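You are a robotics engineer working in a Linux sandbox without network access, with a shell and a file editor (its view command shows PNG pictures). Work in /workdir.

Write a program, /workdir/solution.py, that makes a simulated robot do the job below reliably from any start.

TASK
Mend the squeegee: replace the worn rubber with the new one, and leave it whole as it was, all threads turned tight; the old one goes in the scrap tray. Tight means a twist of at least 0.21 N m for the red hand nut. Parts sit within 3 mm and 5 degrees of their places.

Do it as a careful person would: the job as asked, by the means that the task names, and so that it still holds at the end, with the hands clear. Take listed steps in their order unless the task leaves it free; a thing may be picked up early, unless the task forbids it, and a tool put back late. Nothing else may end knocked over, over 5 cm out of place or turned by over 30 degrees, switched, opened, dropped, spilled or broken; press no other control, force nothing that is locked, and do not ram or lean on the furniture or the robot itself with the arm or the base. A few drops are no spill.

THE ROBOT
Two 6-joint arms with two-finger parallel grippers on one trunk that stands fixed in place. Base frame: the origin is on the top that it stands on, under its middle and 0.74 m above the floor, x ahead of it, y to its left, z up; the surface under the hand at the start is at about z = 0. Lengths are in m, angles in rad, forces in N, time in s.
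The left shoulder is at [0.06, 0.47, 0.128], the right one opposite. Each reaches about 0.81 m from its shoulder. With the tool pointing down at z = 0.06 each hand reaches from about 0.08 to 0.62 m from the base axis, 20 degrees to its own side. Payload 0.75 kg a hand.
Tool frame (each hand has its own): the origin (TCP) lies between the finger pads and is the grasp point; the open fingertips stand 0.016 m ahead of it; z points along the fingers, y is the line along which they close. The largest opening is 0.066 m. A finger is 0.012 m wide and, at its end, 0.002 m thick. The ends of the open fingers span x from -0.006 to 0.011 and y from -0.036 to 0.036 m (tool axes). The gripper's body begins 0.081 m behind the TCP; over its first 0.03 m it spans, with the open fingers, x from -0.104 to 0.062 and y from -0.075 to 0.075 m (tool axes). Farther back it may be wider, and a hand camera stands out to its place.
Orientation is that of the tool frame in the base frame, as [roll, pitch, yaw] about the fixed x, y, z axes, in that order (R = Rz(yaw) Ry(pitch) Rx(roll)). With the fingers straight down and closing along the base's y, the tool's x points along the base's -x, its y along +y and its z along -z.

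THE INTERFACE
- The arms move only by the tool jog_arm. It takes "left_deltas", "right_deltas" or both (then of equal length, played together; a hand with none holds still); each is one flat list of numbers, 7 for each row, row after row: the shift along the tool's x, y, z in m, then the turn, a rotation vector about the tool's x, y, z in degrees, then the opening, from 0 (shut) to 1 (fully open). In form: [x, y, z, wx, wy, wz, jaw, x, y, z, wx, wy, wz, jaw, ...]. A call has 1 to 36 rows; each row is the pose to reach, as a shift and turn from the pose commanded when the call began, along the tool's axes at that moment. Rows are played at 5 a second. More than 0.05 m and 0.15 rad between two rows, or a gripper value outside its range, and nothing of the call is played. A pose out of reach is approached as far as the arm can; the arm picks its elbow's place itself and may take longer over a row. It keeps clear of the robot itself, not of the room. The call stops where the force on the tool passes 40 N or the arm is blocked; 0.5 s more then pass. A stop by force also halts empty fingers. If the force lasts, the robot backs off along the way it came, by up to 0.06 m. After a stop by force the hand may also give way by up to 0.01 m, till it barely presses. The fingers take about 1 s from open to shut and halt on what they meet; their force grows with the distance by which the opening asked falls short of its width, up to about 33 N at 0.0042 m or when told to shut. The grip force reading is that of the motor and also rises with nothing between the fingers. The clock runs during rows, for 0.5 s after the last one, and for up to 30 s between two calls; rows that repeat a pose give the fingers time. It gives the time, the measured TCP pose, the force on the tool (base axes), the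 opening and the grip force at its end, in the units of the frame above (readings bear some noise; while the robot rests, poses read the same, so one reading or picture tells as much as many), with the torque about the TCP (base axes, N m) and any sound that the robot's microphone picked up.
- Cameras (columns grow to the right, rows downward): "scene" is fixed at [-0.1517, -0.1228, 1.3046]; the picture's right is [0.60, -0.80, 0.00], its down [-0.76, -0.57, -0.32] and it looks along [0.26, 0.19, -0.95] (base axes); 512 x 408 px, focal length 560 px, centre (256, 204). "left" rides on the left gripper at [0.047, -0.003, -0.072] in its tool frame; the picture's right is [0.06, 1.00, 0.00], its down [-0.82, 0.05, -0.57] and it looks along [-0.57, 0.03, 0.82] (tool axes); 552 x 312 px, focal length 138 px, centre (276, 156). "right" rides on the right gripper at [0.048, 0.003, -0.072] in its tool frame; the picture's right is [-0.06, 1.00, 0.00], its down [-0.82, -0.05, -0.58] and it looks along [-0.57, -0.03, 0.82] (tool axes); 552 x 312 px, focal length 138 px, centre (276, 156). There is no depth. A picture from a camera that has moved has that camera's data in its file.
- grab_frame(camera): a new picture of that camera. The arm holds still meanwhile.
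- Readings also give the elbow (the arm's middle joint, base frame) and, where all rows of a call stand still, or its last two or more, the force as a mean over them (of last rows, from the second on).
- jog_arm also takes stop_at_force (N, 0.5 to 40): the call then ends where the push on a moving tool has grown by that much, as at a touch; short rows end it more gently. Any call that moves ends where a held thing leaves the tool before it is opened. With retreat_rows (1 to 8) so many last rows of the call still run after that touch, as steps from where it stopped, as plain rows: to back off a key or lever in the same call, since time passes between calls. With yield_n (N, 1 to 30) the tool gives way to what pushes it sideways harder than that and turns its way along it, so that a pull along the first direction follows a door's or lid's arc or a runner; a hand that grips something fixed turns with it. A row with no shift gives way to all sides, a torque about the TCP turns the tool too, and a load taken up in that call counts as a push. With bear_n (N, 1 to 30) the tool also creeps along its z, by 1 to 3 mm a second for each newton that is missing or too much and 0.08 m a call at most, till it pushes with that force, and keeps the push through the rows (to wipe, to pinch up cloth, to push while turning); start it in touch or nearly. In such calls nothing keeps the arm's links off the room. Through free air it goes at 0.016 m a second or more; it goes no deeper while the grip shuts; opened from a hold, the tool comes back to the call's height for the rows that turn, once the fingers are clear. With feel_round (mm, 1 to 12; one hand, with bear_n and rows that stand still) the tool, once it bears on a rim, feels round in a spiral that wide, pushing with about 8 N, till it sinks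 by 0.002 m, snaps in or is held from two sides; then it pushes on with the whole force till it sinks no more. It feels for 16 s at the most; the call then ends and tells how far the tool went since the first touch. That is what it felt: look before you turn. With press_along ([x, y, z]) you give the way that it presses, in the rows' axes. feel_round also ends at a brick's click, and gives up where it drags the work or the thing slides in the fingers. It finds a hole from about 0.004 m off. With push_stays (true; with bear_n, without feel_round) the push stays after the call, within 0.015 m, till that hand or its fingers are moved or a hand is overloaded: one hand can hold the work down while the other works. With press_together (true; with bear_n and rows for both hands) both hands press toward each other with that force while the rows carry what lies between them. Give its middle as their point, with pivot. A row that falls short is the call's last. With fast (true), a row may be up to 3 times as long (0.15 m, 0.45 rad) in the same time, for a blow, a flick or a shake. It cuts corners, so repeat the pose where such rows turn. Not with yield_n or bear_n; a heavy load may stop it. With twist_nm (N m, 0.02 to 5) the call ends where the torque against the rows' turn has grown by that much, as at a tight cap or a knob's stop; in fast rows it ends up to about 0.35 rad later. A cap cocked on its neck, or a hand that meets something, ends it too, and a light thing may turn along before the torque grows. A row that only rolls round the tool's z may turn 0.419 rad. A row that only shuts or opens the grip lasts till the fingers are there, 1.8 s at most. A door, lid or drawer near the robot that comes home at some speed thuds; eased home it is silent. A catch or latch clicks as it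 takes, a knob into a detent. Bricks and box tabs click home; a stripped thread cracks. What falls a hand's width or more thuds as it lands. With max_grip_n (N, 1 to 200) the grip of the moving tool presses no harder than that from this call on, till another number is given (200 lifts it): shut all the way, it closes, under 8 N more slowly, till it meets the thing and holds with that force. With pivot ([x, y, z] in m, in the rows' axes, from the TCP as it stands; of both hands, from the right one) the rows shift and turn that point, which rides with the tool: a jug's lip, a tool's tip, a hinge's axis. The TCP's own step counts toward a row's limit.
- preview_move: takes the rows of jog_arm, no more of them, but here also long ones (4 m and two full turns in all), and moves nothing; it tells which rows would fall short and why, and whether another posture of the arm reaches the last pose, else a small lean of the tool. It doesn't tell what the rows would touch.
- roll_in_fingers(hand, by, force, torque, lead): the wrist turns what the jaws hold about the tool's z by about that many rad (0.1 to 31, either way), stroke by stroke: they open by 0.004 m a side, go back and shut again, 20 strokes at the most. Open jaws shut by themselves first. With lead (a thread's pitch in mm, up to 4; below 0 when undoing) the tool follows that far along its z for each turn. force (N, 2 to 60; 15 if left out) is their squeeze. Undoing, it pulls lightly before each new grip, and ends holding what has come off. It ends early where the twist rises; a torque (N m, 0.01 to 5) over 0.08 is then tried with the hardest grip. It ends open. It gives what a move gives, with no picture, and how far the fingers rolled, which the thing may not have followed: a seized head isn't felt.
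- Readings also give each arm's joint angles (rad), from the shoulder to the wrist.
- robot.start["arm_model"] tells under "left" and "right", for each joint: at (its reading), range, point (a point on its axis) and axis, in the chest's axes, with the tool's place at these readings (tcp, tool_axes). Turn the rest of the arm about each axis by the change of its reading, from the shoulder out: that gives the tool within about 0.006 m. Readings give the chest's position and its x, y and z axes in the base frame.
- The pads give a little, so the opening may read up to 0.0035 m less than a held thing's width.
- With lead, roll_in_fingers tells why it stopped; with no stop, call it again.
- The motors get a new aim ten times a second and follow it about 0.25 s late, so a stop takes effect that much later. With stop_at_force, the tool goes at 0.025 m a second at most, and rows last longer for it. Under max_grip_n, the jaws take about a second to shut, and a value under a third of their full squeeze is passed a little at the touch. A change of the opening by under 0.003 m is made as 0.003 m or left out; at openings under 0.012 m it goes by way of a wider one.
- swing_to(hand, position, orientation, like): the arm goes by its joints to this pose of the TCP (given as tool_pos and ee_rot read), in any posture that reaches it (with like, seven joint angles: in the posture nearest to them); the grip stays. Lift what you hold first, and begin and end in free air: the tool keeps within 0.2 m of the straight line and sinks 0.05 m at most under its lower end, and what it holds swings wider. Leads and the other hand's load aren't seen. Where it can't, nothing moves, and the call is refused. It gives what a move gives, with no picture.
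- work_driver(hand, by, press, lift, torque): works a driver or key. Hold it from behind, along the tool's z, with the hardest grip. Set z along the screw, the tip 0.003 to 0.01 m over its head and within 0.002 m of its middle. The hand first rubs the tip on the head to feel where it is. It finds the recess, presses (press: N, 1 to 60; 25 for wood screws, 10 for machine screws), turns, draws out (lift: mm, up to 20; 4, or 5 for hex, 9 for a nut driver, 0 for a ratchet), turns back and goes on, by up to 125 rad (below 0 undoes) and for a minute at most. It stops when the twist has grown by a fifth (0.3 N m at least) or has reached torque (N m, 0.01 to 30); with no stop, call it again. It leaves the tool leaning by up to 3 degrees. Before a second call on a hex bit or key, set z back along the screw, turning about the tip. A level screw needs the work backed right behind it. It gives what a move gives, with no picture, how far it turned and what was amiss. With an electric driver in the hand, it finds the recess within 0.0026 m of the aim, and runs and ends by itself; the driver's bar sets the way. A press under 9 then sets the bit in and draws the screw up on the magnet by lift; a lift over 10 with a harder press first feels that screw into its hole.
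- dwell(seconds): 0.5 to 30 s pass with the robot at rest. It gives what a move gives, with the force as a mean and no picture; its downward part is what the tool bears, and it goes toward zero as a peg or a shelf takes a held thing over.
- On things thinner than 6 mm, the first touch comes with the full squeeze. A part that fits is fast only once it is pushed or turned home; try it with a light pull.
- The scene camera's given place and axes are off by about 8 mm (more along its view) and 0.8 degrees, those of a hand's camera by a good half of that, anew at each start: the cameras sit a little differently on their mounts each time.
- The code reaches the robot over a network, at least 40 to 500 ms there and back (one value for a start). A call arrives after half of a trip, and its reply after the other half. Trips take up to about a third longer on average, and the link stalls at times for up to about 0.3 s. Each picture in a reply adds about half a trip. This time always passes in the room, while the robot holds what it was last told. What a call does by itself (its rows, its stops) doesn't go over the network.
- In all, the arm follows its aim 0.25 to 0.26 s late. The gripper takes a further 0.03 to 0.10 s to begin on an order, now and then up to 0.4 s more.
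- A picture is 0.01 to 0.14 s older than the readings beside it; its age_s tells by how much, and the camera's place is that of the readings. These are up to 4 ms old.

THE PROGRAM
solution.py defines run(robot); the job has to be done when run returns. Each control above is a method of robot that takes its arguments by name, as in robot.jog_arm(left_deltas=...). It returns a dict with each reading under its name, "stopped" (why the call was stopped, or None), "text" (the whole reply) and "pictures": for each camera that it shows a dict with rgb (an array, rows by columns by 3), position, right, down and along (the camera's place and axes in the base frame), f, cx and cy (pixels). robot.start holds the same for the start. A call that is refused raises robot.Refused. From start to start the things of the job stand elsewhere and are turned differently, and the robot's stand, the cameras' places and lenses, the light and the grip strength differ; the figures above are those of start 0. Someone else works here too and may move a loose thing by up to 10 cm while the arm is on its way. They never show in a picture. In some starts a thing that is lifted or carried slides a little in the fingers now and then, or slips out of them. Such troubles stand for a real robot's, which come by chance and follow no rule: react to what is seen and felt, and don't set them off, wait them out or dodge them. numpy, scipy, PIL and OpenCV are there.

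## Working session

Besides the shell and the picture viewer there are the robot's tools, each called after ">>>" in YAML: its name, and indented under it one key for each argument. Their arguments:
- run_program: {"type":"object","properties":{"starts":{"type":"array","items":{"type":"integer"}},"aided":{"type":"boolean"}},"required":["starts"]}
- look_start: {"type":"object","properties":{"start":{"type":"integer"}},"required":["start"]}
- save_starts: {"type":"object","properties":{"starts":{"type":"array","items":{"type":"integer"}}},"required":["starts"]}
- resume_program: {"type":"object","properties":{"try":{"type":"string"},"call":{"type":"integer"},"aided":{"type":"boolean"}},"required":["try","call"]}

Start 0 reads:
t: 0.0
left_tool_pos: [0.315, 0.3393, 0.2649]
left_ee_rot: [3.133, -0.014, 3.138]
left_ft_force: [0.1, -0.6, 0.8]
left_moment: [0.02, 0.01, 0.02]
left_width: 0.0659
left_grasp_force: 0.0
left_joint angles: [0.475, -0.223, 0.0, 1.691, 0.0, 1.691, 0.469]
left_elbow: [0.0528, 0.474, 0.4338]
right_tool_pos: [0.2874, -0.0126, 0.2225]
right_ee_rot: [-3.121, -0.012, -3.134]
right_ft_force: [-0.1, 1.2, 0.4]
right_moment: [-0.05, 0.03, 0.03]
right_width: 0.0659
right_grasp_force: 0.1
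right_joint angles: [1.11, 0.658, 0.0, 0.597, 0.002, 1.911, 1.101]
right_elbow: [0.1629, -0.2641, 0.329]
chest position: [-0.0001, 0.0, 0.1278]
chest axes: [[1.0, -0.0002, 0.0], [0.0002, 1.0, 0.0], [0.0, 0.0, 1.0]]
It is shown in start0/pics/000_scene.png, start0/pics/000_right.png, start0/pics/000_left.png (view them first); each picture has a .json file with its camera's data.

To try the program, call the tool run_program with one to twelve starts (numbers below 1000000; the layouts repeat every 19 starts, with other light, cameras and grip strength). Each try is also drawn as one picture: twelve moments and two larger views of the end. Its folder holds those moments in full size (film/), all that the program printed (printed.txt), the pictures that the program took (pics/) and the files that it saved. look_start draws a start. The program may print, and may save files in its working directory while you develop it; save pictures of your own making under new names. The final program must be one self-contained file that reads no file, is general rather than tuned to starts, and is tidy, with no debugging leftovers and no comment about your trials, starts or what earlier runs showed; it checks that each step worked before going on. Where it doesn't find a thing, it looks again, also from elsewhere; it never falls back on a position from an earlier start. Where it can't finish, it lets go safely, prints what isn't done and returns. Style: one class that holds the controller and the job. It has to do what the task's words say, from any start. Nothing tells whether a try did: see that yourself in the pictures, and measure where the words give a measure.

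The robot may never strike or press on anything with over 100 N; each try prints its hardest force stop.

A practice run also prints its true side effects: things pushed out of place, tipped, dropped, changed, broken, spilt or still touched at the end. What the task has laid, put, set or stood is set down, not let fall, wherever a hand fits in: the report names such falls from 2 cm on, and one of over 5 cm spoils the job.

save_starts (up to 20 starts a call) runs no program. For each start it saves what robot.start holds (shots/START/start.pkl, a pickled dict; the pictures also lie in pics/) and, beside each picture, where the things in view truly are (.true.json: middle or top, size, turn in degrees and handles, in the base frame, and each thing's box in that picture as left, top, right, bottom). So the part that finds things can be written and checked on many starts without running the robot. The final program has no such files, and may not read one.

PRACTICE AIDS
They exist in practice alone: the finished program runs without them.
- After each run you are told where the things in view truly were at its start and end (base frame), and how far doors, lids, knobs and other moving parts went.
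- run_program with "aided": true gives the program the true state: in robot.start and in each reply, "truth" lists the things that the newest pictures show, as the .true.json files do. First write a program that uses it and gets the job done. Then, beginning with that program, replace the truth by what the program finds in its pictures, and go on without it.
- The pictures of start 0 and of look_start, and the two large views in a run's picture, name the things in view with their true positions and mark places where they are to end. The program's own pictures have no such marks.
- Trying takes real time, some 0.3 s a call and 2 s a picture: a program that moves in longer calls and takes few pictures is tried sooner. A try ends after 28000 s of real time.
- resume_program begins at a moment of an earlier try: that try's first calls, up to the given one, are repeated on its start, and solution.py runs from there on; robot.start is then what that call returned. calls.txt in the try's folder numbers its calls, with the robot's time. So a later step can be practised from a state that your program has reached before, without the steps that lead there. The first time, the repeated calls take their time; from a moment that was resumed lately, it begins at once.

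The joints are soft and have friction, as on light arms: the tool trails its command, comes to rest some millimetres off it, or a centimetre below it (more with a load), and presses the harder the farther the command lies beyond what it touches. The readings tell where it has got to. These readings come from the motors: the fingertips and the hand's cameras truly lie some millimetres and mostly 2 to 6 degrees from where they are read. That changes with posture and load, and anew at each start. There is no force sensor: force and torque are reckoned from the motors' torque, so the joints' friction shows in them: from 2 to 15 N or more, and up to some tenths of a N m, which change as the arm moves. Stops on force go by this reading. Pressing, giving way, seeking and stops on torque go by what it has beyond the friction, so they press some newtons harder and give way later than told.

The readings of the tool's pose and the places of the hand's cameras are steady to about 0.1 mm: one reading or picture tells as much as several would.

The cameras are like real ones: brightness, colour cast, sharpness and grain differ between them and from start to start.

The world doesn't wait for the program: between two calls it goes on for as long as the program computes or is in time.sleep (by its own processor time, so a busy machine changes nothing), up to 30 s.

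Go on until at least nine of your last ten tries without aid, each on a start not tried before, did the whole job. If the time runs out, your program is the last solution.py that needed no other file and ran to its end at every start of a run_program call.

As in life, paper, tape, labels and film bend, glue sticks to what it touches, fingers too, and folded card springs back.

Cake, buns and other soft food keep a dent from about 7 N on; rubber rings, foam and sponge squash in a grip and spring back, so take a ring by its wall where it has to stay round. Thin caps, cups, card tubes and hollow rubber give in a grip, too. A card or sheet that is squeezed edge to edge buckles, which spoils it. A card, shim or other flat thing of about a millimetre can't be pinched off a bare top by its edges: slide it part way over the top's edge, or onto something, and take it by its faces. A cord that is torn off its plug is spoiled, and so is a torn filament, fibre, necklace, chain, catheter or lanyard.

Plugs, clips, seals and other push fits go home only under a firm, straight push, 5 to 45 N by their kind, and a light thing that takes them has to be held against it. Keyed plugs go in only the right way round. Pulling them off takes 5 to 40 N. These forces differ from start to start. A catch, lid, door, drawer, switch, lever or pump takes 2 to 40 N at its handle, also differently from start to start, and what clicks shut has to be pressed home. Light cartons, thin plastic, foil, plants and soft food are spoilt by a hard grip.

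```bash
cd /workdir; ls -laR . | head -50; cat start0/pics/*.json; nproc; free -g; python3 -c "import cv2, scipy, numpy; print(cv2.__version__, scipy.__version__, numpy.__version__)"
```

```text
.:
total 16
drwxr-xr-x  4 agent agent 4096 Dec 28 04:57 .
drwxr-xr-x 22 root  root  4096 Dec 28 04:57 ..
drwxr-xr-x  2 agent agent 4096 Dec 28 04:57 pics
drwxr-xr-x  3 agent agent 4096 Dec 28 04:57 start0

./pics:
total 8
drwxr-xr-x 2 agent agent 4096 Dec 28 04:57 .
drwxr-xr-x 4 agent agent 4096 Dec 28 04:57 ..

./start0:
total 12
drwxr-xr-x 3 agent agent 4096 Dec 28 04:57 .
drwxr-xr-x 4 agent agent 4096 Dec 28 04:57 ..
drwxr-xr-x 2 agent agent 4096 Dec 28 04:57 pics

./start0/pics:
total 832
drwxr-xr-x 2 agent agent   4096 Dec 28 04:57 .
drwxr-xr-x 3 agent agent   4096 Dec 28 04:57 ..
-rw-r--r-- 1 agent agent    198 Jan  1  1970 000_left.json
-rw-r--r-- 1 agent agent 231319 Jan  1  1970 000_left.png
-rw-r--r-- 1 agent agent    200 Jan  1  1970 000_right.json
-rw-r--r-- 1 agent agent 250969 Jan  1  1970 000_right.png
-rw-r--r-- 1 agent agent    199 Jan  1  1970 000_scene.json
-rw-r--r-- 1 agent agent 341431 Jan  1  1970 000_scene.png
{"position": [0.2682, 0.3356, 0.3381], "right": [-0.0564, 0.9984, 0.0074], "down": [0.8248, 0.0424, 0.5638], "along": [0.5626, 0.0379, -0.8259], "f": 138.3, "cx": 276.0, "cy": 156.0, "age_s": 0.048}{"position": [0.2404, -0.0079, 0.2946], "right": [0.0522, 0.9984, -0.0238], "down": [0.8232, -0.0295, 0.567], "along": [0.5654, -0.0491, -0.8234], "f": 138.3, "cx": 276.0, "cy": 156.0, "age_s": 0.032}{"position": [-0.1517, -0.1228, 1.3046], "right": [0.601, -0.7993, 0.0], "down": [-0.7568, -0.5691, -0.3214], "along": [0.2569, 0.1932, -0.9469], "f": 560.5, "cx": 256.0, "cy": 204.0, "age_s": 0.042}2
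               total        used        free      shared  buff/cache   available
Mem:               3           0           3           0           0           3
Swap:              0           0           0
4.12.0 1.16.1 2.3.5
```

View /workdir/start0/pics/000_scene.png

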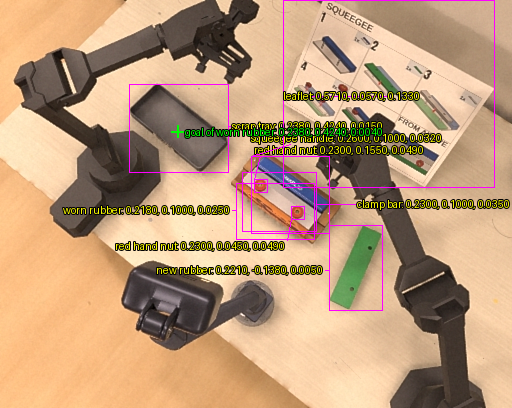

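View /workdir/start0/pics/000_right.png

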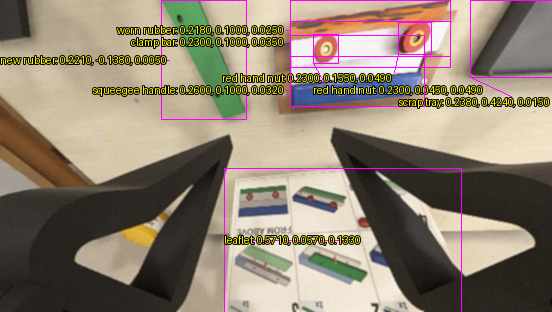

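View /workdir/start0/pics/000_left.png

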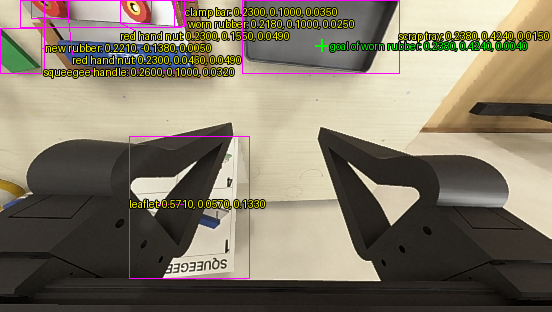

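>>> save_starts:
  starts: [0,1,2,3,4,5,6,7,8,9,10,11,12,13,14,15,16,17,18]

```text
shots/0: start.pkl, pics/000_scene.true.json, pics/000_right.true.json, pics/000_left.true.json
shots/1: start.pkl, pics/000_scene.true.json, pics/000_right.true.json, pics/000_left.true.json
shots/2: start.pkl, pics/000_scene.true.json, pics/000_right.true.json, pics/000_left.true.json
shots/3: start.pkl, pics/000_scene.true.json, pics/000_right.true.json, pics/000_left.true.json
shots/4: start.pkl, pics/000_scene.true.json, pics/000_right.true.json, pics/000_left.true.json
shots/5: start.pkl, pics/000_scene.true.json, pics/000_right.true.json, pics/000_left.true.json
shots/6: start.pkl, pics/000_scene.true.json, pics/000_right.true.json, pics/000_left.true.json
shots/7: start.pkl, pics/000_scene.true.json, pics/000_right.true.json, pics/000_left.true.json
shots/8: start.pkl, pics/000_scene.true.json, pics/000_right.true.json, pics/000_left.true.json
shots/9: start.pkl, pics/000_scene.true.json, pics/000_right.true.json, pics/000_left.true.json
shots/10: start.pkl, pics/000_scene.true.json, pics/000_right.true.json, pics/000_left.true.json
shots/11: start.pkl, pics/000_scene.true.json, pics/000_right.true.json, pics/000_left.true.json
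shots/12: start.pkl, pics/000_scene.true.json, pics/000_right.true.json, pics/000_left.true.json
shots/13: start.pkl, pics/000_scene.true.json, pics/000_right.true.json, pics/000_left.true.json
shots/14: start.pkl, pics/000_scene.true.json, pics/000_right.true.json, pics/000_left.true.json
shots/15: start.pkl, pics/000_scene.true.json, pics/000_right.true.json, pics/000_left.true.json
shots/16: start.pkl, pics/000_scene.true.json, pics/000_right.true.json, pics/000_left.true.json
shots/17: start.pkl, pics/000_scene.true.json, pics/000_right.true.json, pics/000_left.true.json
shots/18: start.pkl, pics/000_scene.true.json, pics/000_right.true.json, pics/000_left.true.json
```

```bash
cd /workdir; ls shots/0 shots/0/pics; cat shots/0/pics/000_scene.true.json; echo; python3 -c "
import pickle
d=pickle.load(open('shots/0/start.pkl','rb'))
for k,v in d.items():
    if k=='pictures':
        for c,p in v.items(): print(c,{a:(b if a!='rgb' else b.shape) for a,b in p.items()})
    else: print(k,v)
"
```

```text
shots/0:
pics
start.pkl

shots/0/pics:
000_left.json
000_left.png
000_left.true.json
000_right.json
000_right.png
000_right.true.json
000_scene.json
000_scene.png
000_scene.true.json
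{"time_s": 0.0, "things": [{"name": "new rubber", "centre": [0.221, -0.138, 0.005], "size": [0.2, 0.05, 0.009], "yaw": -168.0, "tilt": 0, "foot_top_z": [0.0, 0.009], "box": [329, 225, 382, 310]}, {"name": "clamp bar", "centre": [0.23, 0.1, 0.035], "size": [0.2, 0.03, 0.012], "yaw": -90.0, "tilt": 0, "foot_top_z": [0.029, 0.041], "box": [242, 172, 316, 231]}, {"name": "red hand nut", "centre": [0.23, 0.155, 0.049], "size": [0.03, 0.03, 0.016], "yaw": -90.0, "tilt": 0, "foot_top_z": [0.041, 0.057], "box": [254, 179, 267, 192]}, {"name": "red hand nut", "centre": [0.23, 0.045, 0.049], "size": [0.03, 0.03, 0.016], "yaw": -90.0, "tilt": 0, "foot_top_z": [0.041, 0.057], "box": [291, 206, 304, 219]}, {"name": "worn rubber", "centre": [0.218, 0.1, 0.025], "size": [0.2, 0.05, 0.009], "yaw": -90.0, "tilt": 0, "foot_top_z": [0.02, 0.029], "box": [236, 183, 314, 239]}, {"name": "scrap tray", "top": [0.238, 0.424, 0.004], "size": [0.24, 0.1], "yaw": -93.0}, {"name": "squeegee handle", "centre": [0.26, 0.1, 0.032], "size": [0.2, 0.09, 0.04], "yaw": -90.0, "tilt": 0, "foot_top_z": [0.012, 0.052], "box": [251, 156, 329, 233]}, {"name": "scrap tray", "centre": [0.238, 0.424, 0.015], "size": [0.25, 0.11, 0.03], "yaw": -93.0, "tilt": 0, "foot_top_z": [0.0, 0.03], "box": [129, 84, 228, 172]}, {"name": "leaflet", "centre": [0.571, 0.057, 0.133], "size": [0.42, 0.193, 0.265], "yaw": -86.0, "tilt": 0, "foot_top_z": [0.0, 0.265], "box": [283, 0, 494, 187]}]}
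stopped None
text t: 0.0
left_tool_pos: [0.315, 0.3393, 0.2649]
left_ee_rot: [3.133, -0.014, 3.138]
left_ft_force: [0.1, -0.6, 0.8]
left_moment: [0.02, 0.01, 0.02]
left_width: 0.0659
left_grasp_force: 0.0
left_joint angles: [0.475, -0.223, 0.0, 1.691, 0.0, 1.691, 0.469]
left_elbow: [0.0528, 0.474, 0.4338]
right_tool_pos: [0.2874, -0.0126, 0.2225]
right_ee_rot: [-3.121, -0.012, -3.134]
right_ft_force: [-0.1, 1.2, 0.4]
right_moment: [-0.05, 0.03, 0.03]
right_width: 0.0659
right_grasp_force: 0.1
right_joint angles: [1.11, 0.658, 0.0, 0.597, 0.002, 1.911, 1.101]
right_elbow: [0.1629, -0.2641, 0.329]
chest position: [-0.0001, 0.0, 0.1278]
chest axes: [[1.0, -0.0002, 0.0], [0.0002, 1.0, 0.0], [0.0, 0.0, 1.0]]
t 0.0
left_tool_pos [0.315, 0.3393, 0.2649]
left_ee_rot [3.133, -0.014, 3.138]
left_ft_force [0.1, -0.6, 0.8]
left_moment [0.02, 0.01, 0.02]
left_width 0.0659
left_grasp_force 0.0
left_joint angles [0.475, -0.223, 0.0, 1.691, 0.0, 1.691, 0.469]
left_elbow [0.0528, 0.474, 0.4338]
right_tool_pos [0.2874, -0.0126, 0.2225]
right_ee_rot [-3.121, -0.012, -3.134]
right_ft_force [-0.1, 1.2, 0.4]
right_moment [-0.05, 0.03, 0.03]
right_width 0.0659
right_grasp_force 0.1
right_joint angles [1.11, 0.658, 0.0, 0.597, 0.002, 1.911, 1.101]
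right_elbow [0.1629, -0.2641, 0.329]
chest position [-0.0001, 0.0, 0.1278]
chest axes [[1.0, -0.0002, 0.0], [0.0002, 1.0, 0.0], [0.0, 0.0, 1.0]]
scene {'position': array([-0.1517, -0.1228,  1.3046]), 'right': array([ 0.601 , -0.7993,  0.    ]), 'down': array([-0.7568, -0.5691, -0.3214]), 'along': array([ 0.2569,  0.1932, -0.9469]), 'f': 560.5, 'cx': 256.0, 'cy': 204.0, 'age_s': 0.042, 'rgb': (408, 512, 3)}
right {'position': array([ 0.2404, -0.0079,  0.2946]), 'right': array([ 0.0522,  0.9984, -0.0238]), 'down': array([ 0.8232, -0.0295,  0.567 ]), 'along': array([ 0.5654, -0.0491, -0.8234]), 'f': 138.3, 'cx': 276.0, 'cy': 156.0, 'age_s': 0.032, 'rgb': (312, 552, 3)}
left {'position': array([0.2682, 0.3356, 0.3381]), 'right': array([-0.0564,  0.9984,  0.0074]), 'down': array([0.8248, 0.0424, 0.5638]), 'along': array([ 0.5626,  0.0379, -0.8259]), 'f': 138.3, 'cx': 276.0, 'cy': 156.0, 'age_s': 0.048, 'rgb': (312, 552, 3)}
arm_model {'left': {'at': [0.47403, -0.22375, 0.00017, 1.69122, -0.00035, 1.69157, 0.46949], 'range': [[-3.05433, 3.05433], [-1.81514, 1.22173], [0.0, 0.0], [0.03491, 3.10669], [-3.05433, 3.05433], [-1.8326, 2.19911], [-3.05433, 3.05433]], 'point': [[0.06, 0.47, -0.048], [0.06, 0.47, 0.0], [0.06, 0.47, 0.0], [0.0524, 0.4739, 0.3058], [0.2294, 0.3831, 0.3264], [0.3179, 0.3377, 0.3367], [0.3163, 0.3386, 0.232]], 'axis': [[0.0, 0.0, -1.0], [0.4564, 0.8898, 0.0], [0.0, 0.0, 0.0], [0.4564, 0.8898, 0.0], [-0.885, 0.454, -0.1031], [0.4564, 0.8898, 0.0004], [0.0155, -0.0084, 0.9998]], 'slides': [False, False, False, False, False, False, False], 'tcp': [0.3149, 0.3394, 0.137], 'tool_axes': [[-0.9999, 0.0035, 0.0147], [0.0036, 1.0, 0.0083], [-0.0147, 0.0084, -0.9999]]}, 'right': {'at': [1.10933, 0.65816, 0.0, 0.59673, 0.00175, 1.91114, 1.10183], 'range': [[-3.05433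, 3.05433], [-1.81514, 1.22173], [0.0, 0.0], [0.03491, 3.10669], [-3.05433, 3.05433], [-1.8326, 2.19911], [-3.05433, 3.05433]], 'point': [[0.06, -0.47, -0.048], [0.06, -0.47, 0.0], [0.06, -0.47, 0.0], [0.1627, -0.2635, 0.2009], [0.2473, -0.0933, 0.2631], [0.2897, -0.0082, 0.2941], [0.2884, -0.0104, 0.1894]], 'axis': [[0.0, 0.0, 1.0], [-0.8954, 0.4453, 0.0], [0.0, 0.0, 0.0], [-0.8954, 0.4453, 0.0], [0.4232, 0.8511, 0.3107], [-0.8956, 0.4448, 0.0017], [-0.0124, -0.0212, -0.9997]], 'slides': [False, False, False, False, False, False, False], 'tcp': [0.2873, -0.0124, 0.0945], 'tool_axes': [[-0.9999, -0.0072, 0.0117], [-0.0075, 0.9997, -0.0211], [-0.0116, -0.0212, -0.9997]]}}
```

```bash
cd /workdir; mkdir -p tmp; python3 -c "
import json,pickle
for s in range(19):
    d=json.load(open(f'shots/{s}/pics/000_scene.true.json'))
    st=pickle.load(open(f'shots/{s}/start.pkl','rb'))
    print('---',s, st['left_tool_pos'], st['right_tool_pos'], st['scene']['position'], st['scene']['f'], st['left']['f'],st['right']['f'], st['chest position'], st['arm_model']['left']['point'][0])
    for t in sorted(d['things'],key=lambda t:t['name']):
        if 'centre' in t: print('  ',t['name'],t['centre'],t['size'],t['yaw'])
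"
python3 -c "
import cv2,numpy as np
ims=[cv2.imread(f'/workdir/shots/{s}/pics/000_scene.png') for s in range(19)]
print([i.shape for i in ims])
ims.append(ims[0]*0)
for k in range(2):
    a=ims[k*10:(k+1)*10]+[ims[0]*0]*2
    cv2.imwrite(f'/workdir/tmp/m{k}.png',np.vstack([np.hstack(a[r*4:r*4+4]) for r in range(3)]))
cv2.imwrite('/workdir/tmp/s0.png',cv2.resize(ims[0],None,fx=3,fy=3,interpolation=cv2.INTER_CUBIC))
"
```

```text
[(408, 512, 3), (408, 512, 3), (408, 512, 3), (408, 512, 3), (408, 512, 3), (408, 512, 3), (408, 512, 3), (408, 512, 3), (408, 512, 3), (408, 512, 3), (408, 512, 3), (408, 512, 3), (408, 512, 3), (408, 512, 3), (408, 512, 3), (408, 512, 3), (408, 512, 3), (408, 512, 3), (408, 512, 3)]Traceback (most recent call last):
  File "<string>", line 6, in <module>
    print('---',s, st['left_tool_pos'], st['right_tool_pos'], st['scene']['position'], st['scene']['f'], st['left']['f'],st['right']['f'], st['chest position'], st['arm_model']['left']['point'][0])
                                                              ~~^^^^^^^^^
KeyError: 'scene'
```

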